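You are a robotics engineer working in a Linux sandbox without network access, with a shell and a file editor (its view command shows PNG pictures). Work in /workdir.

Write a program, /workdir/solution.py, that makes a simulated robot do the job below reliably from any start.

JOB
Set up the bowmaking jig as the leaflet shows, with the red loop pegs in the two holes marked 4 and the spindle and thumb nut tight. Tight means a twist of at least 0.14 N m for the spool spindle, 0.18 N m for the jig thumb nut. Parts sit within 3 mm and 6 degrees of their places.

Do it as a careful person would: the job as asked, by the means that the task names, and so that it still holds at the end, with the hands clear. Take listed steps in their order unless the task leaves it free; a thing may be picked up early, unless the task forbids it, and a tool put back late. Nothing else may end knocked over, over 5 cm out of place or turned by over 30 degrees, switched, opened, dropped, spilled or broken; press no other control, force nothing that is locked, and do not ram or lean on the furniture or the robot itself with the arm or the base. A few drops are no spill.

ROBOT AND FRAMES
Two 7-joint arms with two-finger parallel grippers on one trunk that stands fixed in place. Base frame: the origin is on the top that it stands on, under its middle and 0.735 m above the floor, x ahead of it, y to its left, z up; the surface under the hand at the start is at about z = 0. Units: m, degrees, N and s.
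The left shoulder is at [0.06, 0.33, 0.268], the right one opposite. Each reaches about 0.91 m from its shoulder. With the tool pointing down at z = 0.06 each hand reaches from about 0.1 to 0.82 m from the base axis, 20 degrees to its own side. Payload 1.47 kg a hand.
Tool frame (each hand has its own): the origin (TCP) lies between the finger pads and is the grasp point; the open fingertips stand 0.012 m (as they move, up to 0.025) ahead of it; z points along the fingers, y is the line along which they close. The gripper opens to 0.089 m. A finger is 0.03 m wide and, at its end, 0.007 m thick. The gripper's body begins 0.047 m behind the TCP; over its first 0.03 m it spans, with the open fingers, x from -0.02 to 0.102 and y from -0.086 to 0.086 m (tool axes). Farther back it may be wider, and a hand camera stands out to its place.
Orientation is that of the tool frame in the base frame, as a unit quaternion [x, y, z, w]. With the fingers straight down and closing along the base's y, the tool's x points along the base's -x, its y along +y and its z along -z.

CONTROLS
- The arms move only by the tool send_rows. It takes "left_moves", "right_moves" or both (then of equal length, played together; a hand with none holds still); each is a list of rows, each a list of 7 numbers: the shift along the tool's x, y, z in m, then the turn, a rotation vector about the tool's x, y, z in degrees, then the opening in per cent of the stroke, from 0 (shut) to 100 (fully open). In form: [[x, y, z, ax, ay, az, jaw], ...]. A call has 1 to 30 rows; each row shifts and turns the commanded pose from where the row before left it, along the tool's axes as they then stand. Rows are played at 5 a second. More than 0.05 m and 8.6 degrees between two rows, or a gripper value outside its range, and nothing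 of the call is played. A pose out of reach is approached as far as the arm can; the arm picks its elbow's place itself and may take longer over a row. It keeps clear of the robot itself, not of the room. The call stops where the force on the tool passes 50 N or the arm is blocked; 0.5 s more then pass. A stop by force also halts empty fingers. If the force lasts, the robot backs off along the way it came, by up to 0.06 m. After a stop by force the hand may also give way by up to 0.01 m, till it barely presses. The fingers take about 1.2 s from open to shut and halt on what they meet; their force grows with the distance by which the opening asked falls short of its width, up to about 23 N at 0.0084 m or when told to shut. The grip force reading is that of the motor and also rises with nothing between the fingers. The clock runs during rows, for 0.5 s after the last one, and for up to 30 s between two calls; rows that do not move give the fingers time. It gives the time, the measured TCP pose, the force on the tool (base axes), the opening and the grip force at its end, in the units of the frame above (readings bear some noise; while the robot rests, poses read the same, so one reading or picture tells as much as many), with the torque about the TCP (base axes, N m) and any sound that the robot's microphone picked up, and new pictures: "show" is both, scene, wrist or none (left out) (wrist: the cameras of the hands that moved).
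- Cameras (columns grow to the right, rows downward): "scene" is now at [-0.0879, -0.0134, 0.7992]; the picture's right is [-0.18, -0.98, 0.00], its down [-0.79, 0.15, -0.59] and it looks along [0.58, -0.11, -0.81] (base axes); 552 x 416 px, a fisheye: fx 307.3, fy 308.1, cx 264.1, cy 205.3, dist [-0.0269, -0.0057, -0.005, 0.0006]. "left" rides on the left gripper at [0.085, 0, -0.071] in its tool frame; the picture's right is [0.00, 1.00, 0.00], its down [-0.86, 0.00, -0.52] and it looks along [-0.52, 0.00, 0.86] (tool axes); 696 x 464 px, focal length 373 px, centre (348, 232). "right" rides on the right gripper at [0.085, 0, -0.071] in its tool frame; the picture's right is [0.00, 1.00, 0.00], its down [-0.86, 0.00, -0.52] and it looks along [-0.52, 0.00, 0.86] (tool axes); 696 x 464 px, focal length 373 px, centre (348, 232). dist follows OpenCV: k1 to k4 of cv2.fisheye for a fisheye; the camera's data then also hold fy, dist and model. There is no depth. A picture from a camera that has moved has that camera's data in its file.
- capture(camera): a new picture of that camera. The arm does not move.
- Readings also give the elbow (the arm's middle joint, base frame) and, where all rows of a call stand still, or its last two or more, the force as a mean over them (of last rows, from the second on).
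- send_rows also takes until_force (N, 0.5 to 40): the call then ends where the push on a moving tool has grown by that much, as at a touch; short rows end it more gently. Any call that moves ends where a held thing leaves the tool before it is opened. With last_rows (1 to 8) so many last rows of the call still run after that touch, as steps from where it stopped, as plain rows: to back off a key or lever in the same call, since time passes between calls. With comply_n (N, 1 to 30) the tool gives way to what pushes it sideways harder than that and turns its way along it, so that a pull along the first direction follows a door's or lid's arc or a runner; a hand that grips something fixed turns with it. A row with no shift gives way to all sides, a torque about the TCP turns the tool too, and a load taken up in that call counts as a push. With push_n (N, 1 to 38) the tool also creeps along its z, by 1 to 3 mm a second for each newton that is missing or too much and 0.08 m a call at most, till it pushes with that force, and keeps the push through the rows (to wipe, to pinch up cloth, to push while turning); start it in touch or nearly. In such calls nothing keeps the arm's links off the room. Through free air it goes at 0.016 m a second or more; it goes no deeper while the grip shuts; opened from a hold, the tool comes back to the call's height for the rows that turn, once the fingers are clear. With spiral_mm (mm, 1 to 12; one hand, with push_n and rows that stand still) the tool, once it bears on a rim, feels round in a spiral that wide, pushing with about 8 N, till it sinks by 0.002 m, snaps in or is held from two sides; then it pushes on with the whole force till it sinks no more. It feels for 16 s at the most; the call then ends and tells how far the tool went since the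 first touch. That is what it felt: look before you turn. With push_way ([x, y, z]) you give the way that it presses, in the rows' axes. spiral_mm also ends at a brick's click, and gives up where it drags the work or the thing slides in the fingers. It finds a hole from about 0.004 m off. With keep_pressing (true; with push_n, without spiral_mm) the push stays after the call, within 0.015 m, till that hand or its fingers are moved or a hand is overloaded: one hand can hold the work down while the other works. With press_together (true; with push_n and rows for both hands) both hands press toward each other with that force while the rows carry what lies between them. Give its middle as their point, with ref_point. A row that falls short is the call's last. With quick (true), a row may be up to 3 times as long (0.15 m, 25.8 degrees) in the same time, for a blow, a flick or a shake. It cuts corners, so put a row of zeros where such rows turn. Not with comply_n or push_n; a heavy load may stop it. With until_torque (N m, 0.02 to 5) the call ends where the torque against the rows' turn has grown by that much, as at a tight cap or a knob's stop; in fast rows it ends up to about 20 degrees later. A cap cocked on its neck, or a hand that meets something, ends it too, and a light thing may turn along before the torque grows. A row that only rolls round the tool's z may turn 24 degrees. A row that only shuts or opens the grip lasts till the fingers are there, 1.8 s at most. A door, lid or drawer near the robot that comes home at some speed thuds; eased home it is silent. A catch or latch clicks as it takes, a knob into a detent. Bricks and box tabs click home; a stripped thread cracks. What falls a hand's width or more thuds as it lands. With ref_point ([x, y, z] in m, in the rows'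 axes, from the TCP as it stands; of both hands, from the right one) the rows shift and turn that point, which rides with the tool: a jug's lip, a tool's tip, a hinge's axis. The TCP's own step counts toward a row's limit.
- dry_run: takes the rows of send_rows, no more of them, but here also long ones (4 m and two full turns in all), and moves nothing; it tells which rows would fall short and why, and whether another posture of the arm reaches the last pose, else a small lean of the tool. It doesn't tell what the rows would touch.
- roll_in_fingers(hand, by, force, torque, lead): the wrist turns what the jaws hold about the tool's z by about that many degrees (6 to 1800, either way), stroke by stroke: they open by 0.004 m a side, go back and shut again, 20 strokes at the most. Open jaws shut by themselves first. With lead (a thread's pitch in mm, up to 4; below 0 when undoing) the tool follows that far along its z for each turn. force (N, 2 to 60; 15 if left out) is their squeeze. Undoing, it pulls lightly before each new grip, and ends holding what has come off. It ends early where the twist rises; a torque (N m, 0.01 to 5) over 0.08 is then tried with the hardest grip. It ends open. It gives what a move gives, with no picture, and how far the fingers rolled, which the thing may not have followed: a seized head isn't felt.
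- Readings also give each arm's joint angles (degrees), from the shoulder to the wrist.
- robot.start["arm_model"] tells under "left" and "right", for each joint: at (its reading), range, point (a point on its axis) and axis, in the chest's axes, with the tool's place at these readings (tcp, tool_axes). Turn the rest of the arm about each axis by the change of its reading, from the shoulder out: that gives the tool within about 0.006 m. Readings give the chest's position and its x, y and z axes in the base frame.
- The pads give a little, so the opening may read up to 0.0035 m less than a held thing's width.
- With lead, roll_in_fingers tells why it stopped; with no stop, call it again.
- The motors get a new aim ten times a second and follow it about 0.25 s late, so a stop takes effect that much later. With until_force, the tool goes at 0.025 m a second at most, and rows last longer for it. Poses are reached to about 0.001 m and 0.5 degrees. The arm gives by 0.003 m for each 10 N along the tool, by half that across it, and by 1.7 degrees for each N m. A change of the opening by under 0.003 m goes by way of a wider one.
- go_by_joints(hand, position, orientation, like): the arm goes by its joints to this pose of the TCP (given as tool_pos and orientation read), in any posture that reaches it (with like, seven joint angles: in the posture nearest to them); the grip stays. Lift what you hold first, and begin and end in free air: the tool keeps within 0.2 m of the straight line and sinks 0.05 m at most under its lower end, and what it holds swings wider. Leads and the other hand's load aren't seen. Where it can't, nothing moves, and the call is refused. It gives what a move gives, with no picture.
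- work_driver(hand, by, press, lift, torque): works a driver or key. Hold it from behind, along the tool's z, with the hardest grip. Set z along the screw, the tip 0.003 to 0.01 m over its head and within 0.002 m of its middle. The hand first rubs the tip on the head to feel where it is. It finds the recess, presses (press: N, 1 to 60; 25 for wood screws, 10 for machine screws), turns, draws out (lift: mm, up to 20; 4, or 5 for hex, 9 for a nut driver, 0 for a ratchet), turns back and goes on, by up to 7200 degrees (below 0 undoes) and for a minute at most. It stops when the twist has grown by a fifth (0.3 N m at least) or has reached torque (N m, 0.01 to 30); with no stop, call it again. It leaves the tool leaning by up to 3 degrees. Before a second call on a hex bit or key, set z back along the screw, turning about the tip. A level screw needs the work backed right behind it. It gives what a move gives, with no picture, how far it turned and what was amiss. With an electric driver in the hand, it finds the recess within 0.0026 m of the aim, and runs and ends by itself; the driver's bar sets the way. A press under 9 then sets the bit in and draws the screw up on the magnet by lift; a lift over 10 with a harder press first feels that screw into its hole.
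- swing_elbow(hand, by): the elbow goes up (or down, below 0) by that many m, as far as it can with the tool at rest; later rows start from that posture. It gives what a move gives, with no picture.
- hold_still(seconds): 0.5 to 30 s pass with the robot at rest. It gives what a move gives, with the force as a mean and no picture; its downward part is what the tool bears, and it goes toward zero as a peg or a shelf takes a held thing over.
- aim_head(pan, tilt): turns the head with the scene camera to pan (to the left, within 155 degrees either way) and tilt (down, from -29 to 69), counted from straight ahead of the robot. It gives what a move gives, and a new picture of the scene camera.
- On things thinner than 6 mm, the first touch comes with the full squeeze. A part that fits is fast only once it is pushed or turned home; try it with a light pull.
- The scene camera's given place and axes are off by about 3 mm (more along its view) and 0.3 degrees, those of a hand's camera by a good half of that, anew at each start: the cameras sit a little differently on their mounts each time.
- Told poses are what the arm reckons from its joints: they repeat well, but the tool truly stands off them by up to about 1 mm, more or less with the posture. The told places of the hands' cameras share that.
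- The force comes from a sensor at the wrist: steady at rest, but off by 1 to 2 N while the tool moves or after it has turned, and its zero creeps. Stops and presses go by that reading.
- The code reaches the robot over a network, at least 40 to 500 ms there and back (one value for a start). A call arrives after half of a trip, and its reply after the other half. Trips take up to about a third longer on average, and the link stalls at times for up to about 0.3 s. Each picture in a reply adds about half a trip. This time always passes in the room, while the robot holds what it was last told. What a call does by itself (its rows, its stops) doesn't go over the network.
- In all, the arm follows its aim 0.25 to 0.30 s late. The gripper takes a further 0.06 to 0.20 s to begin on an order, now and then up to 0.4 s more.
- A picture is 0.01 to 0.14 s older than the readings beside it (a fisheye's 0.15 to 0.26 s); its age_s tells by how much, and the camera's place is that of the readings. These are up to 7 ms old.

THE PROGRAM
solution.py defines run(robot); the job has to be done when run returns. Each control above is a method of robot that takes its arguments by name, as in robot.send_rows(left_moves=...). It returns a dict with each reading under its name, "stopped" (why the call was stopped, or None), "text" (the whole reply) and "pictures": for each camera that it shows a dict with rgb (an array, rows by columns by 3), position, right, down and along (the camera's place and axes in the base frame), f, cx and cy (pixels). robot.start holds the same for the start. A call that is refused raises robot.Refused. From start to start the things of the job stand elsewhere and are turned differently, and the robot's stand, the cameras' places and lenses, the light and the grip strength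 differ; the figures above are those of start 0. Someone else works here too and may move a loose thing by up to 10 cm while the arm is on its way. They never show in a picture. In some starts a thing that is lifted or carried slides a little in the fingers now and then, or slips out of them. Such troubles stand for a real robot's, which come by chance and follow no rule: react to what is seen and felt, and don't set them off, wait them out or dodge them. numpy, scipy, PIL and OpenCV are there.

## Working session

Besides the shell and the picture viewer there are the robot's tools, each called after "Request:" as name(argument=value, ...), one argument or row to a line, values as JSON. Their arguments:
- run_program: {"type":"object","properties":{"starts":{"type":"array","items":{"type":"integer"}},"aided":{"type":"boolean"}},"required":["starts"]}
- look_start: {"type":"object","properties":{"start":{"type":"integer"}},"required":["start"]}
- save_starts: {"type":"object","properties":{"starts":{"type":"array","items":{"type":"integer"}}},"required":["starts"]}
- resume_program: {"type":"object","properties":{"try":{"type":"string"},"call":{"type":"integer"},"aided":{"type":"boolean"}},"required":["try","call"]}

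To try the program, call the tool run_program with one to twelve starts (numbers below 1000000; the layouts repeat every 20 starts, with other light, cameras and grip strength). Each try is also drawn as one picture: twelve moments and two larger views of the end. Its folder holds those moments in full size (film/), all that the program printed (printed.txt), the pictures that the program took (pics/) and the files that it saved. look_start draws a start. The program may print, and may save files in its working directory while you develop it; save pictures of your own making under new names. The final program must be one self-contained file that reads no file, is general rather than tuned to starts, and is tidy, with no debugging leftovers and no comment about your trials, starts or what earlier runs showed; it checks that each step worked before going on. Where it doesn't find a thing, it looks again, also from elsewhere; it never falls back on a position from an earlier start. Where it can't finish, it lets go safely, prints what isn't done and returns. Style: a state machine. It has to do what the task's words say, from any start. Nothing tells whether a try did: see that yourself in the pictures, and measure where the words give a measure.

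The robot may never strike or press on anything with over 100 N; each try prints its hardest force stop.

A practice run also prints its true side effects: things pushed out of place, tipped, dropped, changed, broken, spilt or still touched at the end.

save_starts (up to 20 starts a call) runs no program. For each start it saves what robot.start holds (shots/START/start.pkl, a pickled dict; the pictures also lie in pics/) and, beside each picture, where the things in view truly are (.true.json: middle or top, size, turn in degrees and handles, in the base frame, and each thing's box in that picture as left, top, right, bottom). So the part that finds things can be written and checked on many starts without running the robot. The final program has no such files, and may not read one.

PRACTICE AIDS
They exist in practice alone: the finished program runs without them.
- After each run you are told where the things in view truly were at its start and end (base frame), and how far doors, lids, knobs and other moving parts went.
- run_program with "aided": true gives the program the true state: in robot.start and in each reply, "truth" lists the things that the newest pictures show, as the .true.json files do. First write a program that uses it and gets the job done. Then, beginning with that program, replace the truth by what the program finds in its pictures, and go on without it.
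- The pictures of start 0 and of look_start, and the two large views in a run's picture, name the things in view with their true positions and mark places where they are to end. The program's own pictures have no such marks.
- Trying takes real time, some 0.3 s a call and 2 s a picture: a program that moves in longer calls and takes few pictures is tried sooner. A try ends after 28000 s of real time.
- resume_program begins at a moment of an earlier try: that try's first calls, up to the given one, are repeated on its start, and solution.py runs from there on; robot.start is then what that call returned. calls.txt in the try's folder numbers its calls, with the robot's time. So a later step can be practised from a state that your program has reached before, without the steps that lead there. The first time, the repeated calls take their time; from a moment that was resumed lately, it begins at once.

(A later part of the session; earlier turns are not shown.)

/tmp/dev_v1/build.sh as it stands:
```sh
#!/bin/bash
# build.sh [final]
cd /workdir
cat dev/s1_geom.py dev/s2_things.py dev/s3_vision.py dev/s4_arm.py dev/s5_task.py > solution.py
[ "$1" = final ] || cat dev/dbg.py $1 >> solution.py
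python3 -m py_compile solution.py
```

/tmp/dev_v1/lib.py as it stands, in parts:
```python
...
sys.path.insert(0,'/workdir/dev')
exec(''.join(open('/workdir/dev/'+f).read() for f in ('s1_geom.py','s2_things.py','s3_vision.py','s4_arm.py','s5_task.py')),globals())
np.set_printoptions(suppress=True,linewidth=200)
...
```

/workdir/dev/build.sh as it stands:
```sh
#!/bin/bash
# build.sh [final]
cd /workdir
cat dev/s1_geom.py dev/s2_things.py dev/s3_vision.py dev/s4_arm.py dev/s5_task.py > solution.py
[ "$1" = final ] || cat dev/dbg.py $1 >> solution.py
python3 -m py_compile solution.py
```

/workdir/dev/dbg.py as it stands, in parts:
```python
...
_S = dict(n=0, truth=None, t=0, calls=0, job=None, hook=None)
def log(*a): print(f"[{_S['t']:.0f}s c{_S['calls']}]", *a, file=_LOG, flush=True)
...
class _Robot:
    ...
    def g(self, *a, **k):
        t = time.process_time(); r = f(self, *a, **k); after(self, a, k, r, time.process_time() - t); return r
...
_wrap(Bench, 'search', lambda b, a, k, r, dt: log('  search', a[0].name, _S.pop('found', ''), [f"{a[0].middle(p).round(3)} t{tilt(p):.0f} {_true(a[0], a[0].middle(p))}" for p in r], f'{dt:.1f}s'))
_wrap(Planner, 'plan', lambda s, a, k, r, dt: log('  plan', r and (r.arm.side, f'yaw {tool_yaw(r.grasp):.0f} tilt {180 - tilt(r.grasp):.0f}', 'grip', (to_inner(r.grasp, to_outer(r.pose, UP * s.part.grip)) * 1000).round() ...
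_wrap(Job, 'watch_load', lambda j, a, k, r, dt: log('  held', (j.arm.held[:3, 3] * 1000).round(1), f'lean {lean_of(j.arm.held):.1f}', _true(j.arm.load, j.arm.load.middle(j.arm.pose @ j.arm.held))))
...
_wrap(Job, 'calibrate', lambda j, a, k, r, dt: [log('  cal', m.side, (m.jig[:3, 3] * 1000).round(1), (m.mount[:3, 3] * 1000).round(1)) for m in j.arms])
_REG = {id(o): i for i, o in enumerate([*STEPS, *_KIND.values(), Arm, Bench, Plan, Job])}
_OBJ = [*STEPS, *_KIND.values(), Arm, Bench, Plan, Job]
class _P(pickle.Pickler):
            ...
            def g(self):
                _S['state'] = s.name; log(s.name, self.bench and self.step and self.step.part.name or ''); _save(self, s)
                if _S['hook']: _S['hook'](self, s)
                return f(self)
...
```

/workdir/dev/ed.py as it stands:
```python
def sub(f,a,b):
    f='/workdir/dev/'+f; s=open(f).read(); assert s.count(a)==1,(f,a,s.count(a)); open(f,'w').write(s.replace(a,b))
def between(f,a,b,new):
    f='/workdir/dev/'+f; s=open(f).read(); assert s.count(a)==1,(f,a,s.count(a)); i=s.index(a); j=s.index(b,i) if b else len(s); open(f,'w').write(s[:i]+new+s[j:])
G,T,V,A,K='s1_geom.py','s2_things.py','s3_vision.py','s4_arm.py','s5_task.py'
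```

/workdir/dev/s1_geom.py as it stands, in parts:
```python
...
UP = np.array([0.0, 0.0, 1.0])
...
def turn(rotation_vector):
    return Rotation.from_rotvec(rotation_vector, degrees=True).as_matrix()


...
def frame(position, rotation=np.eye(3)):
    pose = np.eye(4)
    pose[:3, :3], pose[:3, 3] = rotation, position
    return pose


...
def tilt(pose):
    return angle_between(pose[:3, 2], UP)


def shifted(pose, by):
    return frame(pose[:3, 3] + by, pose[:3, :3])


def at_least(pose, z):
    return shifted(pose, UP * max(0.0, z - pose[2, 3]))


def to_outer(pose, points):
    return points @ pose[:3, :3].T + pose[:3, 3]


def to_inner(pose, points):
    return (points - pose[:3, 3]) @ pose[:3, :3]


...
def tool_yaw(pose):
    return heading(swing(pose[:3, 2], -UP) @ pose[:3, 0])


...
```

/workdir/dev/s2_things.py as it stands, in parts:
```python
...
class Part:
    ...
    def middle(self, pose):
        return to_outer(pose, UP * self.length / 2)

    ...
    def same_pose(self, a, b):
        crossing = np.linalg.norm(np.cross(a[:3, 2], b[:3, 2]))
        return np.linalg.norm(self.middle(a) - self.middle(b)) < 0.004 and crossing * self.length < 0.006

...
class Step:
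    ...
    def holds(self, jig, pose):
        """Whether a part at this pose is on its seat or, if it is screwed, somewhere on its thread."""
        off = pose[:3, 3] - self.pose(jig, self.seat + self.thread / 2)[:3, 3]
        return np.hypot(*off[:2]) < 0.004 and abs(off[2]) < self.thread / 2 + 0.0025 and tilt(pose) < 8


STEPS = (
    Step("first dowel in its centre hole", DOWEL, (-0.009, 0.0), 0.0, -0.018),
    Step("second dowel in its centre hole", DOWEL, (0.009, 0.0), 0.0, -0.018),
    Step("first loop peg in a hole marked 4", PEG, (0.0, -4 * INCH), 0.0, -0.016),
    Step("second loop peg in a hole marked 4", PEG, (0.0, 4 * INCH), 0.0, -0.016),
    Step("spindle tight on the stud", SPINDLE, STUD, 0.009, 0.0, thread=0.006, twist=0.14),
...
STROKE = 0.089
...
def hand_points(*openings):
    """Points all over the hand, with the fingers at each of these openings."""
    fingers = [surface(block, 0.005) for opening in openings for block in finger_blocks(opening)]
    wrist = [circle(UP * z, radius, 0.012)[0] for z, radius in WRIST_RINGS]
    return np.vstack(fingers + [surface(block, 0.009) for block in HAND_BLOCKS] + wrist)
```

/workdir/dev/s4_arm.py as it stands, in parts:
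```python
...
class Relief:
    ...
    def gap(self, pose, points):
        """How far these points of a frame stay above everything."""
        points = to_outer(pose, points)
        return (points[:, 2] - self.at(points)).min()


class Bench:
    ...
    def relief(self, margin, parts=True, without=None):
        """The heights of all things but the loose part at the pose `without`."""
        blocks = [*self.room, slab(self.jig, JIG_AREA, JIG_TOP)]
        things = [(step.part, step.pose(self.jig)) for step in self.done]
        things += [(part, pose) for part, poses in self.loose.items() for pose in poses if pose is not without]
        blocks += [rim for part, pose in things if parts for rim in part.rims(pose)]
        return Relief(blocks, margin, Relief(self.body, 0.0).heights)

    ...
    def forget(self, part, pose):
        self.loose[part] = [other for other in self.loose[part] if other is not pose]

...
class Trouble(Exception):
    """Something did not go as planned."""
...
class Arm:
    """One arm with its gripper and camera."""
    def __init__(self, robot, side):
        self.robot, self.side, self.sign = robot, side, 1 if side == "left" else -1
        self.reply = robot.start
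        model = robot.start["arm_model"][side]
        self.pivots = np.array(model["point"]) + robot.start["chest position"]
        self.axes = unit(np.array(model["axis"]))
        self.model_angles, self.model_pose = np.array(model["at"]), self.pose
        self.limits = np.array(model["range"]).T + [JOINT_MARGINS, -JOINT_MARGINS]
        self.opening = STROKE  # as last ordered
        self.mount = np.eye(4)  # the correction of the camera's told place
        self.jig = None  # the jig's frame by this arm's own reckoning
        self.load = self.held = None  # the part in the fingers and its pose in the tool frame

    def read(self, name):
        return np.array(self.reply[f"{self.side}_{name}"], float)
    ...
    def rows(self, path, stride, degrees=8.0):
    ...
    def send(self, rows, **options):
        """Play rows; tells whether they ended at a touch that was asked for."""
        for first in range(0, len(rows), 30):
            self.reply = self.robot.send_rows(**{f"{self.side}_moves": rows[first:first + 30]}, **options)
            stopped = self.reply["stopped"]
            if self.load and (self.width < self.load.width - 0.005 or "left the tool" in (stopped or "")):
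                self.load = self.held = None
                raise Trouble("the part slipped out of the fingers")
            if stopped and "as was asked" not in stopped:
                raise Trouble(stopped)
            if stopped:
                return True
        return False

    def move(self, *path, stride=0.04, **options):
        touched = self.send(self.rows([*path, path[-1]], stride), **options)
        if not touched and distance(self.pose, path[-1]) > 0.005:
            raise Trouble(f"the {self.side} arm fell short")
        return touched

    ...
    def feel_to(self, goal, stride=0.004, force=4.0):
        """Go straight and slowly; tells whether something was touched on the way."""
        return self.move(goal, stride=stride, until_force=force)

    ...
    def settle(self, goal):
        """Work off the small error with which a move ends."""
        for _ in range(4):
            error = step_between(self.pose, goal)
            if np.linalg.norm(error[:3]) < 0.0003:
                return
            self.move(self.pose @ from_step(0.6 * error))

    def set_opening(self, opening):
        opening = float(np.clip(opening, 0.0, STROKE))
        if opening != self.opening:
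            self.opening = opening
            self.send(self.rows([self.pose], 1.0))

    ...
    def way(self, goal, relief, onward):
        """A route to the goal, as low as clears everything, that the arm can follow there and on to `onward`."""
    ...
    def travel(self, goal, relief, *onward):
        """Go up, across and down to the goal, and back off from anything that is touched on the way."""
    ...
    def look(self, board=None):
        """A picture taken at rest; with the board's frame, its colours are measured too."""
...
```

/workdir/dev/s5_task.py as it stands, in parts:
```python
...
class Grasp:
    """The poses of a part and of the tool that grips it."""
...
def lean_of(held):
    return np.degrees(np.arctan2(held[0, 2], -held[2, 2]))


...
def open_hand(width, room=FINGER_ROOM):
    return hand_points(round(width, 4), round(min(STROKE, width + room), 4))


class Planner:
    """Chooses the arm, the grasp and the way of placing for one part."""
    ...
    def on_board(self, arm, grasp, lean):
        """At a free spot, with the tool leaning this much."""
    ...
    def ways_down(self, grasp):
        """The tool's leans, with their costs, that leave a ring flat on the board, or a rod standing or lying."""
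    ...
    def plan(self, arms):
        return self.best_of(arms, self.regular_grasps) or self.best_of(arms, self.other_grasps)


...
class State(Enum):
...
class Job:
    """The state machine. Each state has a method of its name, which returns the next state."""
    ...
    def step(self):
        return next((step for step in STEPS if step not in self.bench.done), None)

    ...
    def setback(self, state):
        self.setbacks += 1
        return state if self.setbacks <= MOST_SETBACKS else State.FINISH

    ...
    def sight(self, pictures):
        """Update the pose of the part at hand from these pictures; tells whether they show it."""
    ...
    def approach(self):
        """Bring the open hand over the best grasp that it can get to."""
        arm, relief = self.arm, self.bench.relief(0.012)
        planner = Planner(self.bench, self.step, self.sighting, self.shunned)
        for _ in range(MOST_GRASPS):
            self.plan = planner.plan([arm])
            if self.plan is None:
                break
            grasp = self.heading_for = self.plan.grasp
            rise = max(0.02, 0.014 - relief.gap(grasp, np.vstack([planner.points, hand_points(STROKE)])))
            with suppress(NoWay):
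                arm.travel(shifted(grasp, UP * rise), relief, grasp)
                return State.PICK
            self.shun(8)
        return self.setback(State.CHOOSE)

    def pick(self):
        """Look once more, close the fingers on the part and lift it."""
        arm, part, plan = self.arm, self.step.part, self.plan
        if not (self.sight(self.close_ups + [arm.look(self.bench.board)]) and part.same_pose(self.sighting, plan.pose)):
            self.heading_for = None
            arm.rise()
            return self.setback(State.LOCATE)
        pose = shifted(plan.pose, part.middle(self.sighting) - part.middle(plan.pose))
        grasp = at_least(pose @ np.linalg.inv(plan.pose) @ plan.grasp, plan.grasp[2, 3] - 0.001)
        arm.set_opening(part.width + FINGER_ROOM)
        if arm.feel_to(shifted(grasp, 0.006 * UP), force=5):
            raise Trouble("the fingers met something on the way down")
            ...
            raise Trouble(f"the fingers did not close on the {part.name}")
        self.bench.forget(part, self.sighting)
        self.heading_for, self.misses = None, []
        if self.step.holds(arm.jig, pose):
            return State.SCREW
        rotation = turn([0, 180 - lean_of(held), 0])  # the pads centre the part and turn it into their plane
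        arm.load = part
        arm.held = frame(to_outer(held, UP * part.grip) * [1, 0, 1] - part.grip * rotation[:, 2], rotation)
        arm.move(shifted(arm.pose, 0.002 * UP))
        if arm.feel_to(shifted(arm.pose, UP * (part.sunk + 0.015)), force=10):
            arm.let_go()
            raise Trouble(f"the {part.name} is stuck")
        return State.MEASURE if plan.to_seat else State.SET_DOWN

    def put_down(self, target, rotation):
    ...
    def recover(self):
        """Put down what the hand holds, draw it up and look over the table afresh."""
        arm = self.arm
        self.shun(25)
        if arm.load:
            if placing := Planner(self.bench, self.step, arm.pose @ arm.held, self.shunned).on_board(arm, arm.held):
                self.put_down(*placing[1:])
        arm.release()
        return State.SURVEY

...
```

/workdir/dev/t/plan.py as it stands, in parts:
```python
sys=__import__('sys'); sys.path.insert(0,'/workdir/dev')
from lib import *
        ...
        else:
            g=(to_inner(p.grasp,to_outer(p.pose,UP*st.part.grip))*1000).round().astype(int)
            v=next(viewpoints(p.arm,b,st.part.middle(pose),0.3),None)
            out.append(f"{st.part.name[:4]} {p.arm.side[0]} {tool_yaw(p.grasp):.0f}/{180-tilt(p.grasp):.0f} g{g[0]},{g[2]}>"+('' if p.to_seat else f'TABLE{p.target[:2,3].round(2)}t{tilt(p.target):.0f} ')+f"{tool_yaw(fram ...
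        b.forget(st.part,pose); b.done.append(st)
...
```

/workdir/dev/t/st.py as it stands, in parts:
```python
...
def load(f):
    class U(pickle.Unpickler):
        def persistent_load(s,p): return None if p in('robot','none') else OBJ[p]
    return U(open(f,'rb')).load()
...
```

```bash
cd /workdir/dev; python3 - <<'EOF'
from ed import *
sub(K,'''            grasp = self.heading_for = self.plan.grasp
            rise = max(0.02, 0.014 - relief.gap(grasp, np.vstack([planner.points, hand_points(STROKE)])))
            with suppress(NoWay):
                arm.travel(shifted(grasp, UP * rise), relief, grasp)
''','''            tool = self.heading_for = self.plan.grasp.tool
            rise = max(0.02, 0.014 - relief.gap(tool, np.vstack([open_hand(self.plan.grasp.width), hand_points(STROKE)])))
            with suppress(NoWay):
                arm.travel(shifted(tool, UP * rise), relief, tool)
''')
between(K,'''        arm, part, plan = self.arm, self.step.part, self.plan
        if not (self.sight(''','''        arm.move(shifted(arm.pose, 0.002 * UP))''','''        arm, part, grasp = self.arm, self.step.part, self.plan.grasp
        in_sight = self.sight(self.close_ups + [arm.look(self.bench.board)])
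        if not (in_sight and part.same_pose(self.sighting, grasp.pose)):
            self.heading_for = None
            arm.rise()
            return self.setback(State.LOCATE)
        correction = part.middle(self.sighting) - part.middle(grasp.pose)
        pose, tool = shifted(grasp.pose, correction), at_least(shifted(grasp.tool, correction), grasp.tool[2, 3] - 0.001)
        arm.set_opening(grasp.width + grasp.room)
        if arm.feel_to(shifted(tool, 0.006 * UP), force=5):
            raise Trouble("the fingers met something on the way down")
        arm.settle(shifted(tool, 0.006 * UP))
        if arm.feel_to(tool, stride=0.002):
            arm.move(shifted(arm.pose, 0.001 * UP))
        held = np.linalg.inv(arm.pose) @ pose
        arm.set_opening(0.0)
        if abs(arm.width - grasp.width) > 0.0035:
            raise Trouble(f"the fingers did not close on the {part.name}")
        self.bench.forget(part, self.sighting)
        self.heading_for, self.misses = None, []
        if self.step.holds(arm.jig, pose):
            return State.SCREW
        if grasp.regular:  # the pads centre the part and turn it into their plane
            rotation = turn([0, 180 - lean_of(held), 0])
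            held = frame(to_outer(held, UP * part.grip) * [1, 0, 1] - part.grip * rotation[:, 2], rotation)
        arm.load, arm.held, arm.grip_width = part, held, grasp.width
''')
sub(K,"return State.MEASURE if plan.to_seat else","return State.MEASURE if self.plan.to_seat else")
sub(K,'''            if placing := Planner(self.bench, self.step, arm.pose @ arm.held, self.shunned).on_board(arm, arm.held):
                self.put_down(*placing[1:])
''','''            grasp = Grasp(arm.pose @ arm.held, arm.pose, arm.grip_width)
            planner = Planner(self.bench, self.step, grasp.pose, self.shunned)
            placings = (planner.on_board(arm, grasp, lean) for _, lean in sorted(planner.ways_down(grasp)))
            if placing := next(filter(None, placings), None):
                self.put_down(*placing[1:])
''')
sub(A,'''self.width < self.load.width - 0.005 or''','''self.width < self.grip_width - 0.005 or''')
sub(A,'''        self.load = self.held = None  # the part in the fingers and its pose in the tool frame
''','''        self.load = self.held = None  # the part in the fingers and its pose in the tool frame
        self.grip_width = 0.0  # its width between the pads
''')
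sub('dbg.py',"""f'yaw {tool_yaw(r.grasp):.0f} tilt {180 - tilt(r.grasp):.0f}', 'grip', (to_inner(r.grasp, to_outer(r.pose, UP * s.part.grip)) * 1000).round().tolist(),""","""f'yaw {tool_yaw(r.grasp.tool):.0f} tilt {180 - tilt(r.grasp.tool):.0f} w{r.grasp.width*1000:.0f}+{r.grasp.room*1000:.0f}', 'grip', (to_outer(r.grasp.held, UP * s.part.grip) * 1000).round().tolist(),""")
sub('dbg.py',"Arm, Bench, Plan, Job])}","Arm, Bench, Plan, Job, Grasp])}")
sub('dbg.py',"Arm, Bench, Plan, Job]\n","Arm, Bench, Plan, Job, Grasp]\n")
EOF
sed -i 's/tool_yaw(p.grasp)/tool_yaw(p.grasp.tool)/; s/tilt(p.grasp)/tilt(p.grasp.tool)/; s/to_inner(p.grasp,to_outer(p.pose,UP\*st.part.grip))/to_outer(p.grasp.held,UP*st.part.grip)/' t/plan.py; grep -n "plan\.\|planner\." s5_task.py | grep -v "^.*def "; export OMP_NUM_THREADS=1 OPENBLAS_NUM_THREADS=1; python3 t/plan.py 0 1 2 3 4 5 6 7 8 9 > /tmp/a.txt & python3 t/plan.py 10 11 12 13 14 15 16 17 18 19; wait; cat /tmp/a.txt; cat x2.py
```

```text
415:                self.use(plan.arm)
436:            self.plan = planner.plan([arm])
439:            tool = self.heading_for = self.plan.grasp.tool
440:            rise = max(0.02, 0.014 - relief.gap(tool, np.vstack([open_hand(self.plan.grasp.width), hand_points(STROKE)])))
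449:        arm, part, grasp = self.arm, self.step.part, self.plan.grasp
479:        return State.MEASURE if self.plan.to_seat else State.SET_DOWN
494:        self.put_down(self.plan.target, self.plan.rotation)
499:        return tool_for(self.arm.held, self.plan.rotation, shifted(self.step.pose(self.arm.jig, height), offset))
507:        arm, entry, aside = self.arm, self.step.entry, PROBE_OFFSET * self.plan.rotation[:, 1]
526:            offset = next_aim(self.misses, self.plan.rotation)
603:            placings = (planner.on_board(arm, grasp, lean) for _, lean in sorted(planner.ways_down(grasp)))
10 dowe l 0/0 g0,12>0/0 | dowe l 0/0 g-6,12>0/0 | loop r 75/0 g0,12>0/0 | loop l -30/0 g0,12>0/0 | spin r 75/0 g0,12>0/0 | spoo r 90/0 g0,9>0/0 | wash r 0/0 g0,22>0/0 | thum r 15/0 g0,21>0/0
11 dowe l 0/0 g0,12>0/0 | dowe l 0/0 g-6,12>0/0 | loop r 75/0 g0,12>0/0 | loop l -30/0 g0,12>0/0 | spin r 0/0 g0,12>0/0 | spoo r 15/0 g0,9>0/0 | wash r 0/0 g0,22>0/0 | thum l 0/12 g0,22>TABLE[ 0.24 -0.08]t30 -60/0
12 dowe l 0/0 g0,12>0/0 | dowe l 15/0 g-6,12>0/0 | loop l -30/0 g0,12>0/0 | loop l -15/0 g0,12>0/0 | spin r 30/0 g0,12>0/0 | spoo r 15/0 g0,9>0/0 | wash r 60/0 g0,22>0/0 | thum r 75/0 g0,21>0/0
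13 dowe l -15/0 g0,12>0/0 | dowe l 0/0 g-6,12>0/0 | loop r 60/0 g0,12>0/0 | loop l -30/0 g0,12>0/0 | spin r -15/0 g0,12>0/0 | spoo r 60/0 g0,9>0/0 | wash r 30/0 g0,22>0/0 | thum r 75/0 g0,21>0/0
14 dowe l -15/0 g0,12>0/0 | dowe l -15/0 g-6,12>0/0 | loop r 60/0 g0,12>0/0 | loop l -45/0 g0,12>0/0 | spin r 30/0 g0,12>0/0 | spoo l -60/0 g0,9>0/0 | wash r 45/0 g0,22>0/0 | thum r -15/0 g0,21>0/0
15 dowe l -15/0 g0,12>0/0 | dowe l -15/0 g-6,12>0/0 | loop r 60/0 g0,12>0/0 | loop l -45/0 g0,12>0/0 | spin l -45/0 g0,12>0/0 | spoo r 0/0 g0,9>0/0 | wash r 60/0 g0,22>0/0 | thum r 135/0 g0,21>0/0
16 dowe l 0/0 g0,12>0/0 | dowe l 15/0 g-6,12>0/0 | loop l -30/0 g0,12>0/0 | loop l -15/0 g-6,12>0/0 | spin r 75/0 g0,12>0/0 | spoo r 60/0 g0,9>0/0 | wash r 75/0 g0,22>0/0 | thum r 30/0 g0,21>0/0
17 dowe l -15/0 g0,12>0/0 | dowe l 0/0 g-6,12>0/0 | loop r 60/0 g0,12>0/0 | loop l -30/0 g0,12>0/0 | spin r 15/0 g0,12>0/0 | spoo l -30/0 g0,9>0/0 | wash r 90/0 g0,22>0/0 | thum r -75/0 g0,21>0/0
18 dowe l 0/0 g0,12>0/0 | dowe l 0/0 g-6,12>0/0 | loop l -30/0 g0,12>0/0 | loop l -15/0 g0,12>0/0 | spin r 15/0 g0,12>0/0 | spoo l -60/0 g0,9>0/0 | wash r 75/0 g0,22>0/0 | thum r 0/0 g0,21>0/0
19 dowe l -15/0 g0,12>0/0 | dowe l -15/0 g-6,12>0/0 | loop r 60/0 g0,12>0/0 | loop l -45/0 g0,12>0/0 | spin r -15/0 g0,12>0/0 | spoo r 60/0 g0,9>0/0 | wash l -60/0 g0,22>0/0 | thum r -15/15 g11,21>TABLE[ 0.46 -0.44]t15 -30/0 4s
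0 dowe l -15/0 g0,12>0/0 | dowe l 0/0 g-6,12>0/0 | loop r 60/0 g0,12>0/0 | loop l -30/0 g0,12>0/0 | spin r 0/0 g0,12>0/0 | spoo r 30/0 g0,9>0/0 | wash r 0/0 g0,22>0/0 | thum r 0/0 g0,21>0/0
1 dowe l -15/0 g0,12>0/0 | dowe l -15/0 g-6,12>0/0 | loop r 60/0 g0,12>0/0 | loop l -45/0 g0,12>0/0 | spin r 75/0 g0,12>0/0 | spoo r -30/0 g0,9>0/0 | wash l 15/0 g0,22>0/0 | thum l -75/0 g0,21>0/0
2 dowe l -30/0 g0,12>0/0 | dowe l -15/0 g-6,12>0/0 | loop r 60/0 g0,12>0/0 | loop l -45/0 g0,12>0/0 | spin r 30/0 g0,12>0/0 | spoo r -15/0 g0,9>0/0 | wash r 90/0 g0,22>0/0 | thum r 60/0 g0,21>0/0
3 dowe l 0/0 g0,12>0/0 | dowe l 0/0 g-6,12>0/0 | loop l -30/0 g0,12>0/0 | loop l -15/0 g0,12>0/0 | spin r 60/0 g0,12>0/0 | spoo r 15/0 g0,9>0/0 | wash r 15/0 g0,22>0/0 | thum r 165/0 g0,21>0/0
4 dowe l -15/0 g0,12>0/0 | dowe l -15/0 g-6,12>0/0 | loop r 60/0 g0,12>0/0 | loop l -45/0 g0,12>0/0 | spin l -15/0 g0,12>0/0 | spoo r -15/0 g0,9>0/0 | wash l 0/6 g11,22>TABLE[ 0.22 -0.06]t30 -60/0 | thum l -30/0 g0,21>0/0
5 dowe l 0/0 g0,12>0/0 | dowe l 0/0 g-6,12>0/0 | loop r 75/0 g0,12>0/0 | loop l -30/0 g0,12>0/0 | spin r 0/0 g0,12>0/0 | spoo l 0/1 g0,9>TABLE[ 0.24 -0.08]t15 -60/0 | wash r 30/0 g0,22>0/0 | thum r 75/0 g0,21>0/0
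6 dowe l -15/0 g0,12>0/0 | dowe l 0/0 g-6,12>0/0 | loop r 60/0 g0,12>0/0 | loop l -30/0 g0,12>0/0 | spin r -180/41 g11,21>TABLE[ 0.46 -0.39]t0 -90/60 | spoo r 15/0 g0,9>0/0 | wash r 75/0 g0,22>0/0 | thum l -60/0 g0,21>0/0
7 dowe l -15/0 g0,12>0/0 | dowe l 0/0 g-6,12>0/0 | loop r 60/0 g0,12>0/0 | loop l -30/0 g0,12>0/0 | spin r 0/0 g0,12>0/0 | spoo r 90/0 g0,9>0/0 | wash r 15/0 g0,22>0/0 | thum r 45/0 g0,21>0/0
8 dowe l 0/0 g0,12>0/0 | dowe l 0/0 g-6,12>0/0 | loop l -30/0 g0,12>0/0 | loop l -15/0 g0,12>0/0 | spin r 75/0 g0,12>0/0 | spoo r 0/0 g0,9>0/0 | wash r 0/5 g11,22>TABLE[0.29 0.04]t30 60/0 | thum r 45/0 g0,21>0/0
9 dowe l -15/0 g0,12>0/0 | dowe l 0/0 g-6,12>0/0 | loop r 60/0 g0,12>0/0 | loop l -30/0 g0,12>0/0 | spin r 45/0 g0,12>0/0 | spoo r 15/0 g0,9>0/0 | wash r 90/0 g0,22>0/0 | thum r 0/0 g0,21>0/0
def run(robot):
    r=_Robot(robot); job=_S['job']=_load('/workdir/runs/016_start26/st_0279_SET_DOWN.pk',r)
    for a in job.arms: a.reply=robot.start
    job.shunned=[]
    def hook(j,s):
        if s is State.SCREW: raise SystemExit
    _S['hook']=hook
    try: _go(job,State.SET_DOWN)
    except SystemExit: pass
```

```bash
cd /workdir/dev; export OMP_NUM_THREADS=1 OPENBLAS_NUM_THREADS=1; rm -rf /tmp/old; mkdir -p /tmp/old/t; cp bak/*.py /tmp/old/; sed "s#open('/workdir/dev/'+f)#open('/tmp/old/'+f)#; s#sys.path.insert(0,'/workdir/dev')##" lib.py > /tmp/old/lib.py; sed "s#/workdir/dev#/tmp/old#; s/p.grasp.tool/p.grasp/g; s/to_outer(p.grasp.held,UP\*st.part.grip)/to_inner(p.grasp,to_outer(p.pose,UP*st.part.grip))/" t/plan.py > /tmp/old/t/plan.py; cd /tmp/old; python3 t/plan.py 4 6 11 16 19; grep -h "thumb nut" /workdir/runs/0*_start{19,39,59}/log.txt | grep search | head -3 | cut -c1-160;  grep -h -A30 "CHOOSE thumb nut" /workdir/runs/0*_start{39,59}/log.txt | grep plan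 | cut -c1-170
```

```text
4 dowe l -15/0 g0,12>0/0 | dowe l -15/0 g-6,12>0/0 | loop r 60/0 g0,12>0/0 | loop l -45/0 g0,12>0/0 | spin l -15/0 g0,12>0/0 | spoo r -15/0 g0,9>0/0 | wash l 0/9 g0,23>TABLE[ 0.22 -0.04]t15 -60/0 | thum l -30/0 g0,21>0/0
6 dowe l -15/0 g0,12>0/0 | dowe l 0/0 g-6,12>0/0 | loop r 60/0 g0,12>0/0 | loop l -30/0 g0,12>0/0 | spin r -180/41 g11,21>TABLE[ 0.46 -0.35]t0 -90/60 | spoo r 15/0 g0,9>0/0 | wash r 75/0 g0,22>0/0 | thum l -60/0 g0,21>0/0
11 dowe l 0/0 g0,12>0/0 | dowe l 0/0 g-6,12>0/0 | loop r 75/0 g0,12>0/0 | loop l -30/0 g0,12>0/0 | spin r 0/0 g0,12>0/0 | spoo r 15/0 g0,9>0/0 | wash r 0/0 g0,22>0/0 | thum l 0/12 g0,22>TABLE[ 0.24 -0.08]t30 -60/0
16 dowe l 0/0 g0,12>0/0 | dowe l 15/0 g-6,12>0/0 | loop l -30/0 g0,12>0/0 | loop l -15/15 g0,12>0/15 | spin r 60/0 g0,12>0/0 | spoo r 60/0 g0,9>0/0 | wash r 75/0 g0,22>0/0 | thum r 30/0 g0,21>0/0
19 dowe l -15/0 g0,12>0/0 | dowe l -15/0 g-6,12>0/0 | loop r 60/0 g0,12>0/0 | loop l -45/0 g0,12>0/0 | spin r -15/0 g0,12>0/0 | spoo r 60/0 g0,9>0/0 | wash l -60/0 g0,22>0/0 | thum r -15/15 g6,22>TABLE[ 0.46 -0.42]t15 0/0
[72s c42]   search thumb nut [0.69] ['[ 0.249 -0.384  0.016] t0 e-t [-0.6  0.9  0.7] tilt 0'] 2.5s
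[1203s c714]   search thumb nut [0.65] ['[ 0.249 -0.384  0.015] t0 e-t [-0.6  1.2  0.2] tilt 0'] 0.8s
[1210s c719]   search thumb nut [0.59] ['[ 0.25  -0.384  0.015] t0 e-t [-0.5  1.1 -0.2] tilt 0'] 1.1s
[951s c408]   plan ('right', 'yaw -15 tilt 15', 'grip', [6.0, 0.0, 22.0], False, [0.459, -0.379, 0.012], 'yaw 0 tilt 0') 2.3s
[969s c418]   plan ('right', 'yaw -15 tilt 15', 'grip', [6.0, 0.0, 22.0], False, [0.459, -0.379, 0.012], 'yaw 0 tilt 0') 1.5s
[1013s c438]   plan ('right', 'yaw -0 tilt 15', 'grip', [-0.0, 0.0, 21.0], False, [0.538, -0.36, 0.009], 'yaw 0 tilt 0') 0.8s
[1029s c449]   plan ('right', 'yaw 0 tilt 0', 'grip', [0.0, 0.0, 21.0], True, [0.379, -0.204, 0.101], 'yaw -0 tilt 0') 0.5s
[950s c404]   plan ('right', 'yaw -15 tilt 15', 'grip', [11.0, -0.0, 22.0], False, [0.48, -0.359, 0.012], 'yaw 0 tilt 0') 2.1s
[971s c414]   plan ('right', 'yaw 0 tilt 0', 'grip', [0.0, 0.0, 21.0], True, [0.379, -0.204, 0.101], 'yaw -0 tilt 0') 0.6s
```

```bash
cd /workdir/dev; cat > drop.py <<'EOF'

# practice only: let the part go somewhere on its way, to exercise the recovery
_G = dict(rng=None, dropped={}, p=dict(rod=0.85, ring=0.4))
_send, _carry = Arm.send, Arm.carry
def _carry2(arm, goal, relief, *onward):
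    j = _S['job']; k = STEPS.index(j.step); g = _G['rng']
    if k not in _G['dropped'] and _S['state'] == 'MEASURE':
        _G['dropped'][k] = True
        if g.random() < _G['p']['ring' if arm.load.bore else 'rod']:
            path = arm.way(goal, relief, onward); cut = int(g.uniform(0.0, 1.0) * len(path))
            arm.move(path[0]); rows = arm.rows(path[:cut + 3], 0.04)
            for r in rows[-3:]: r[6] = min(100, 100 * (arm.width + 0.008) / STROKE)
            part = arm.load; arm.load = arm.held = None; arm.opening = rows[-1][6] * STROKE / 100
            _send(arm, rows + [[0] * 6 + [rows[-1][6]]] * 3)
            log('DROP', part.name, arm.pose[:3, 3].round(3))
            raise Trouble('DROPPED ' + part.name)
    return _carry(arm, goal, relief, *onward)
Arm.carry = _carry2
def run(robot):
    _G['rng'] = np.random.default_rng(int(robot.start['pictures']['scene']['rgb'].sum()))
    _S['job'] = Job(_Robot(robot)); _S['job'].run()
EOF
./build.sh dev/drop.py
```

```text
(no output)
```

Request:
run_program(
  starts=[100,102,103,107,109,112,113,116],
  aided=true,
)

```text
start 100: the program ran to its end; ended at 2352 s after 1140 calls; force stops 0; side effects: none; picture: runs/022_start100/film.png
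truly, at the start (base frame, m): tall dowel middle [0.481, 0.31, 0.072], turned -90.0 degrees; tall dowel middle [0.481, 0.25, 0.072], turned -90.0 degrees; loop peg middle [0.311, 0.18, 0.047], turned -90.0 degrees; loop peg middle [0.311, 0.12, 0.047], turned -90.0 degrees; wide ribbon spool middle [0.293, -0.16, 0.03], turned -1.0 degrees; tension washer middle [0.514, -0.234, 0.014], turned -163.0 degrees; spool spindle middle [0.516, -0.331, 0.047], turned 6.0 degrees; jig thumb nut middle [0.426, -0.345, 0.015], turned 78.0 degrees; bowmaking jig middle [0.43, -0.01, 0.027], turned -90.0 degrees; jig project board middle [0.498, -0.01, 0.015], turned -90.0 degrees; leaflet middle [0.684, -0.01, 0.142], turned -90.0 degrees
truly, at the end (base frame, m): tall dowel middle [0.439, 0.007, 0.078], turned 147.0 degrees; tall dowel middle [0.42, 0.007, 0.078], turned -57.0 degrees; loop peg middle [0.429, 0.109, 0.053], turned 146.0 degrees; loop peg middle [0.429, -0.095, 0.053], turned 149.0 degrees; wide ribbon spool middle [0.43, -0.178, 0.071], turned -118.0 degrees; tension washer middle [0.429, -0.178, 0.097], turned 176.0 degrees; spool spindle middle [0.429, -0.178, 0.074], turned 44.0 degrees; jig thumb nut middle [0.429, -0.178, 0.107], turned 85.0 degrees; thin jute mesh roll middle [0.638, 0.57, 0.031], turned 0.0 degrees
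MEASURE: DROPPED dowel
MEASURE: DROPPED dowel
MEASURE: DROPPED loop peg
MEASURE: DROPPED loop peg
MEASURE: the jig's holes are not where they were
MEASURE: DROPPED spindle
MEASURE: DROPPED spool
MEASURE: DROPPED thumb nut
The jig is set up.

start 102: the program ran to its end; ended at 1182 s after 539 calls; force stops 0; side effects: none; picture: runs/022_start102/film.png
truly, at the start (base frame, m): tall dowel middle [0.481, 0.21, 0.072], turned -90.0 degrees; tall dowel middle [0.481, 0.15, 0.072], turned -90.0 degrees; loop peg middle [0.311, 0.08, 0.047], turned -90.0 degrees; loop peg middle [0.311, 0.02, 0.047], turned -90.0 degrees; wide ribbon spool middle [0.299, -0.38, 0.03], turned 144.0 degrees; tension washer middle [0.539, -0.109, 0.014], turned 58.0 degrees; spool spindle middle [0.258, -0.223, 0.047], turned 87.0 degrees; jig thumb nut middle [0.266, -0.023, 0.015], turned 135.0 degrees; bowmaking jig middle [0.43, -0.11, 0.027], turned -90.0 degrees; jig project board middle [0.498, -0.11, 0.015], turned -90.0 degrees; leaflet middle [0.684, -0.11, 0.142], turned -90.0 degrees
truly, at the end (base frame, m): tall dowel middle [0.422, -0.07, 0.078], turned -165.0 degrees; tall dowel middle [0.583, 0.069, 0.014], turned 180.0 degrees; loop peg middle [0.311, 0.08, 0.047], turned -90.0 degrees; loop peg middle [0.311, 0.02, 0.047], turned -90.0 degrees; wide ribbon spool middle [0.299, -0.38, 0.03], turned 144.0 degrees; tension washer middle [0.539, -0.109, 0.014], turned 58.0 degrees; spool spindle middle [0.258, -0.223, 0.047], turned 87.0 degrees; jig thumb nut middle [0.266, -0.023, 0.015], turned 135.0 degrees; thin jute mesh roll middle [0.638, 0.47, 0.031], turned 0.0 degrees
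MEASURE: DROPPED dowel
MEASURE: something is in the way across
CHOOSE: no dowel is in sight
CHOOSE: no dowel is in sight
CHOOSE: no dowel is in sight
CHOOSE: no dowel is in sight
LOCATE: the dowel is not where it was seen
CHOOSE: no dowel is in sight
CHOOSE: no dowel is in sight
CHOOSE: no dowel is in sight
CHOOSE: no dowel is in sight
CHOOSE: no dowel is in sight
CHOOSE: no dowel is in sight
CHOOSE: no dowel is in sight
CHOOSE: no dowel is in sight
Not done: second dowel in its centre hole; first loop peg in a hole marked 4; second loop peg in a hole marked 4; spindle tight on the stud;

start 103: the program ran to its end; ended at 2328 s after 963 calls; force stops 0; side effects: none; picture: runs/022_start103/film.png
truly, at the start (base frame, m): tall dowel middle [0.48, 0.36, 0.072], turned -90.0 degrees; tall dowel middle [0.48, 0.3, 0.072], turned -90.0 degrees; loop peg middle [0.31, 0.23, 0.047], turned -90.0 degrees; loop peg middle [0.31, 0.17, 0.047], turned -90.0 degrees; wide ribbon spool middle [0.399, -0.216, 0.03], turned -14.0 degrees; tension washer middle [0.278, -0.277, 0.014], turned 101.0 degrees; spool spindle middle [0.544, -0.021, 0.047], turned -56.0 degrees; jig thumb nut middle [0.352, -0.051, 0.015], turned -170.0 degrees; bowmaking jig middle [0.43, 0.04, 0.027], turned -90.0 degrees; jig project board middle [0.498, 0.04, 0.015], turned -90.0 degrees; leaflet middle [0.684, 0.04, 0.142], turned -90.0 degrees
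truly, at the end (base frame, m): tall dowel middle [0.439, 0.08, 0.078], turned -90.0 degrees; tall dowel middle [0.421, 0.08, 0.078], turned 157.0 degrees; loop peg middle [0.43, 0.182, 0.053], turned -117.0 degrees; loop peg middle [0.431, -0.021, 0.053], turned -12.0 degrees; wide ribbon spool middle [0.429, -0.105, 0.071], turned -22.0 degrees; spool spindle middle [0.43, -0.105, 0.074], turned 97.0 degrees; jig thumb nut middle [0.43, -0.105, 0.107], turned 63.0 degrees; thin jute mesh roll middle [0.638, 0.62, 0.031], turned 0.0 degrees; bowmaking jig middle [0.43, 0.04, 0.027], turned -90.0 degrees
MEASURE: DROPPED dowel
MEASURE: DROPPED dowel
MEASURE: DROPPED loop peg
MEASURE: DROPPED loop peg
MEASURE: DROPPED spindle
MEASURE: DROPPED spool
MEASURE: DROPPED thumb nut
The jig is set up.

start 107: the program ran to its end; ended at 2218 s after 1015 calls; force stops 0; side effects: none; picture: runs/022_start107/film.png
truly, at the start (base frame, m): tall dowel middle [0.481, 0.31, 0.072], turned -90.0 degrees; tall dowel middle [0.481, 0.25, 0.072], turned -90.0 degrees; loop peg middle [0.311, 0.18, 0.047], turned -90.0 degrees; loop peg middle [0.311, 0.12, 0.047], turned -90.0 degrees; wide ribbon spool middle [0.534, -0.169, 0.03], turned -106.0 degrees; tension washer middle [0.294, -0.256, 0.014], turned -136.0 degrees; spool spindle middle [0.44, -0.321, 0.047], turned 36.0 degrees; jig thumb nut middle [0.237, -0.12, 0.015], turned 110.0 degrees; bowmaking jig middle [0.43, -0.01, 0.027], turned -90.0 degrees; jig project board middle [0.498, -0.01, 0.015], turned -90.0 degrees; leaflet middle [0.684, -0.01, 0.142], turned -90.0 degrees
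truly, at the end (base frame, m): tall dowel middle [0.439, 0.03, 0.078], turned -161.0 degrees; tall dowel middle [0.421, 0.03, 0.078], turned -115.0 degrees; loop peg middle [0.43, 0.132, 0.053], turned 100.0 degrees; loop peg middle [0.43, -0.072, 0.053], turned 124.0 degrees; wide ribbon spool middle [0.43, -0.155, 0.071], turned 161.0 degrees; tension washer middle [0.43, -0.155, 0.097], turned -118.0 degrees; spool spindle middle [0.43, -0.155, 0.074], turned -145.0 degrees; jig thumb nut middle [0.43, -0.155, 0.107], turned 61.0 degrees; thin jute mesh roll middle [0.638, 0.57, 0.031], turned 0.0 degrees
MEASURE: DROPPED dowel
MEASURE: DROPPED dowel
MEASURE: left hand would fall short: row 7, 8, 9, 10, 11, 12 (row 7: the arm is stretched; short by 0.005 m and 5.0 degrees; another posture
MEASURE: DROPPED loop peg
MEASURE: DROPPED loop peg
MEASURE: the jig's holes are not where they were
MEASURE: DROPPED spindle
MEASURE: DROPPED washer
The jig is set up.

start 109: the program ran to its end; ended at 2154 s after 876 calls; force stops 0; side effects: none; picture: runs/022_start109/film.png
truly, at the start (base frame, m): tall dowel middle [0.48, 0.31, 0.072], turned -90.0 degrees; tall dowel middle [0.48, 0.25, 0.072], turned -90.0 degrees; loop peg middle [0.31, 0.18, 0.047], turned -90.0 degrees; loop peg middle [0.31, 0.12, 0.047], turned -90.0 degrees; wide ribbon spool middle [0.418, -0.256, 0.03], turned 118.0 degrees; tension washer middle [0.538, 0.026, 0.014], turned -64.0 degrees; spool spindle middle [0.53, -0.104, 0.047], turned 129.0 degrees; jig thumb nut middle [0.465, -0.381, 0.015], turned -80.0 degrees; bowmaking jig middle [0.43, -0.01, 0.027], turned -90.0 degrees; jig project board middle [0.498, -0.01, 0.015], turned -90.0 degrees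; leaflet middle [0.684, -0.01, 0.142], turned -90.0 degrees
truly, at the end (base frame, m): tall dowel middle [0.44, 0.03, 0.078], turned -77.0 degrees; tall dowel middle [0.422, 0.029, 0.078], turned 43.0 degrees; loop peg middle [0.431, 0.132, 0.053], turned 122.0 degrees; loop peg middle [0.431, -0.072, 0.053], turned -11.0 degrees; wide ribbon spool middle [0.431, -0.156, 0.071], turned 100.0 degrees; tension washer middle [0.431, -0.156, 0.097], turned -159.0 degrees; spool spindle middle [0.431, -0.155, 0.074], turned 117.0 degrees; jig thumb nut middle [0.431, -0.155, 0.107], turned -99.0 degrees; thin jute mesh roll middle [0.638, 0.57, 0.031], turned 0.0 degrees
MEASURE: DROPPED dowel
MEASURE: DROPPED loop peg
SET_DOWN: the left arm fell short
MEASURE: DROPPED loop peg
MEASURE: the jig's holes are not where they were
MEASURE: DROPPED spindle
PICK: the fingers did not close on the washer
The jig is set up.

start 112: the program ran to its end; ended at 1878 s after 784 calls; force stops 0; side effects: none; picture: runs/022_start112/film.png
truly, at the start (base frame, m): tall dowel middle [0.481, 0.41, 0.072], turned -90.0 degrees; tall dowel middle [0.481, 0.35, 0.072], turned -90.0 degrees; loop peg middle [0.311, 0.28, 0.047], turned -90.0 degrees; loop peg middle [0.311, 0.22, 0.047], turned -90.0 degrees; wide ribbon spool middle [0.364, -0.288, 0.03], turned 163.0 degrees; tension washer middle [0.269, -0.023, 0.014], turned -20.0 degrees; spool spindle middle [0.37, -0.193, 0.047], turned -126.0 degrees; jig thumb nut middle [0.322, 0.08, 0.015], turned 158.0 degrees; bowmaking jig middle [0.431, 0.09, 0.027], turned -90.0 degrees; thin jute mesh roll middle [0.638, 0.67, 0.031], turned 0.0 degrees; jig project board middle [0.498, 0.09, 0.015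], turned -90.0 degrees; leaflet middle [0.684, 0.09, 0.142], turned -90.0 degrees
truly, at the end (base frame, m): tall dowel middle [0.44, 0.13, 0.078], turned -103.0 degrees; tall dowel middle [0.422, 0.13, 0.078], turned -140.0 degrees; loop peg middle [0.431, 0.232, 0.053], turned -58.0 degrees; loop peg middle [0.43, 0.028, 0.053], turned 101.0 degrees; wide ribbon spool middle [0.43, -0.054, 0.071], turned 60.0 degrees; tension washer middle [0.431, -0.055, 0.097], turned -90.0 degrees; spool spindle middle [0.43, -0.055, 0.074], turned -143.0 degrees; jig thumb nut middle [0.43, -0.055, 0.107], turned 53.0 degrees; bowmaking jig middle [0.431, 0.09, 0.027], turned -90.0 degrees; jig project board middle [0.498, 0.09, 0.015], turned -90.0 degrees; leaflet middle [0.684, 0.09, 0.142], turned -90.0 degrees
MEASURE: DROPPED dowel
MEASURE: DROPPED loop peg
MEASURE: DROPPED loop peg
MEASURE: DROPPED spindle
MEASURE: DROPPED washer
The jig is set up.

start 113: the program ran to its end; ended at 1130 s after 465 calls; force stops 0; side effects: none; picture: runs/022_start113/film.png
truly, at the start (base frame, m): tall dowel middle [0.431, 0.31, 0.072], turned -90.0 degrees; tall dowel middle [0.431, 0.25, 0.072], turned -90.0 degrees; loop peg middle [0.261, 0.18, 0.047], turned -90.0 degrees; loop peg middle [0.261, 0.12, 0.047], turned -90.0 degrees; wide ribbon spool middle [0.179, -0.07, 0.03], turned 85.0 degrees; tension washer middle [0.236, -0.2, 0.014], turned -2.0 degrees; spool spindle middle [0.361, -0.394, 0.047], turned -9.0 degrees; jig thumb nut middle [0.185, 0.008, 0.015], turned 118.0 degrees; bowmaking jig middle [0.38, -0.01, 0.027], turned -90.0 degrees; jig project board middle [0.448, -0.01, 0.015], turned -90.0 degrees; leaflet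 middle [0.634, -0.01, 0.142], turned -90.0 degrees
truly, at the end (base frame, m): tall dowel middle [0.531, 0.116, 0.014], turned 0.0 degrees; tall dowel middle [0.371, 0.03, 0.078], turned -75.0 degrees; loop peg middle [0.261, 0.18, 0.047], turned -90.0 degrees; loop peg middle [0.261, 0.12, 0.047], turned -90.0 degrees; wide ribbon spool middle [0.179, -0.07, 0.03], turned 85.0 degrees; tension washer middle [0.236, -0.2, 0.014], turned -2.0 degrees; spool spindle middle [0.361, -0.394, 0.047], turned -9.0 degrees; jig thumb nut middle [0.185, 0.008, 0.015], turned 118.0 degrees; thin jute mesh roll middle [0.588, 0.57, 0.031], turned 0.0 degrees
MEASURE: DROPPED dowel
CHOOSE: no dowel is in sight
CHOOSE: no dowel is in sight
CHOOSE: no dowel is in sight
CHOOSE: no dowel is in sight
CHOOSE: no dowel is in sight
CHOOSE: no dowel is in sight
CHOOSE: no dowel is in sight
CHOOSE: no dowel is in sight
CHOOSE: no dowel is in sight
CHOOSE: no dowel is in sight
CHOOSE: no dowel is in sight
CHOOSE: no dowel is in sight
Not done: second dowel in its centre hole; first loop peg in a hole marked 4; second loop peg in a hole marked 4; spindle tight on the stud;

start 116: the program ran to its end; ended at 1071 s after 572 calls; force stops 0; side effects: none; picture: runs/022_start116/film.png
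truly, at the start (base frame, m): tall dowel middle [0.43, 0.41, 0.072], turned -90.0 degrees; tall dowel middle [0.43, 0.35, 0.072], turned -90.0 degrees; loop peg middle [0.26, 0.28, 0.047], turned -90.0 degrees; loop peg middle [0.26, 0.22, 0.047], turned -90.0 degrees; wide ribbon spool middle [0.185, -0.136, 0.03], turned -99.0 degrees; tension washer middle [0.255, 0.361, 0.014], turned -112.0 degrees; spool spindle middle [0.499, -0.102, 0.047], turned -76.0 degrees; jig thumb nut middle [0.193, 0.193, 0.015], turned -56.0 degrees; bowmaking jig middle [0.38, 0.09, 0.027], turned -90.0 degrees; jig project board middle [0.448, 0.09, 0.015], turned -90.0 degrees; leaflet middle [0.634, 0.09, 0.142], turned -90.0 degrees
truly, at the end (base frame, m): tall dowel middle [0.522, 0.45, 0.014], turned 90.0 degrees; tall dowel middle [0.371, 0.13, 0.078], turned -57.0 degrees; loop peg middle [0.261, 0.28, 0.047], turned -90.0 degrees; loop peg middle [0.261, 0.22, 0.047], turned -90.0 degrees; wide ribbon spool middle [0.185, -0.136, 0.03], turned -99.0 degrees; tension washer middle [0.255, 0.361, 0.014], turned -112.0 degrees; spool spindle middle [0.499, -0.102, 0.047], turned -76.0 degrees; jig thumb nut middle [0.193, 0.193, 0.015], turned -56.0 degrees; bowmaking jig middle [0.381, 0.09, 0.027], turned -90.0 degrees; leaflet middle [0.634, 0.09, 0.142], turned -90.0 degrees; jig project board middle [0.448, 0.09, 0.015], turned -90.0 degrees
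MEASURE: DROPPED dowel
MEASURE: DROPPED dowel
Not done: second dowel in its centre hole; first loop peg in a hole marked 4; second loop peg in a hole marked 4; spindle tight on the stud;
```

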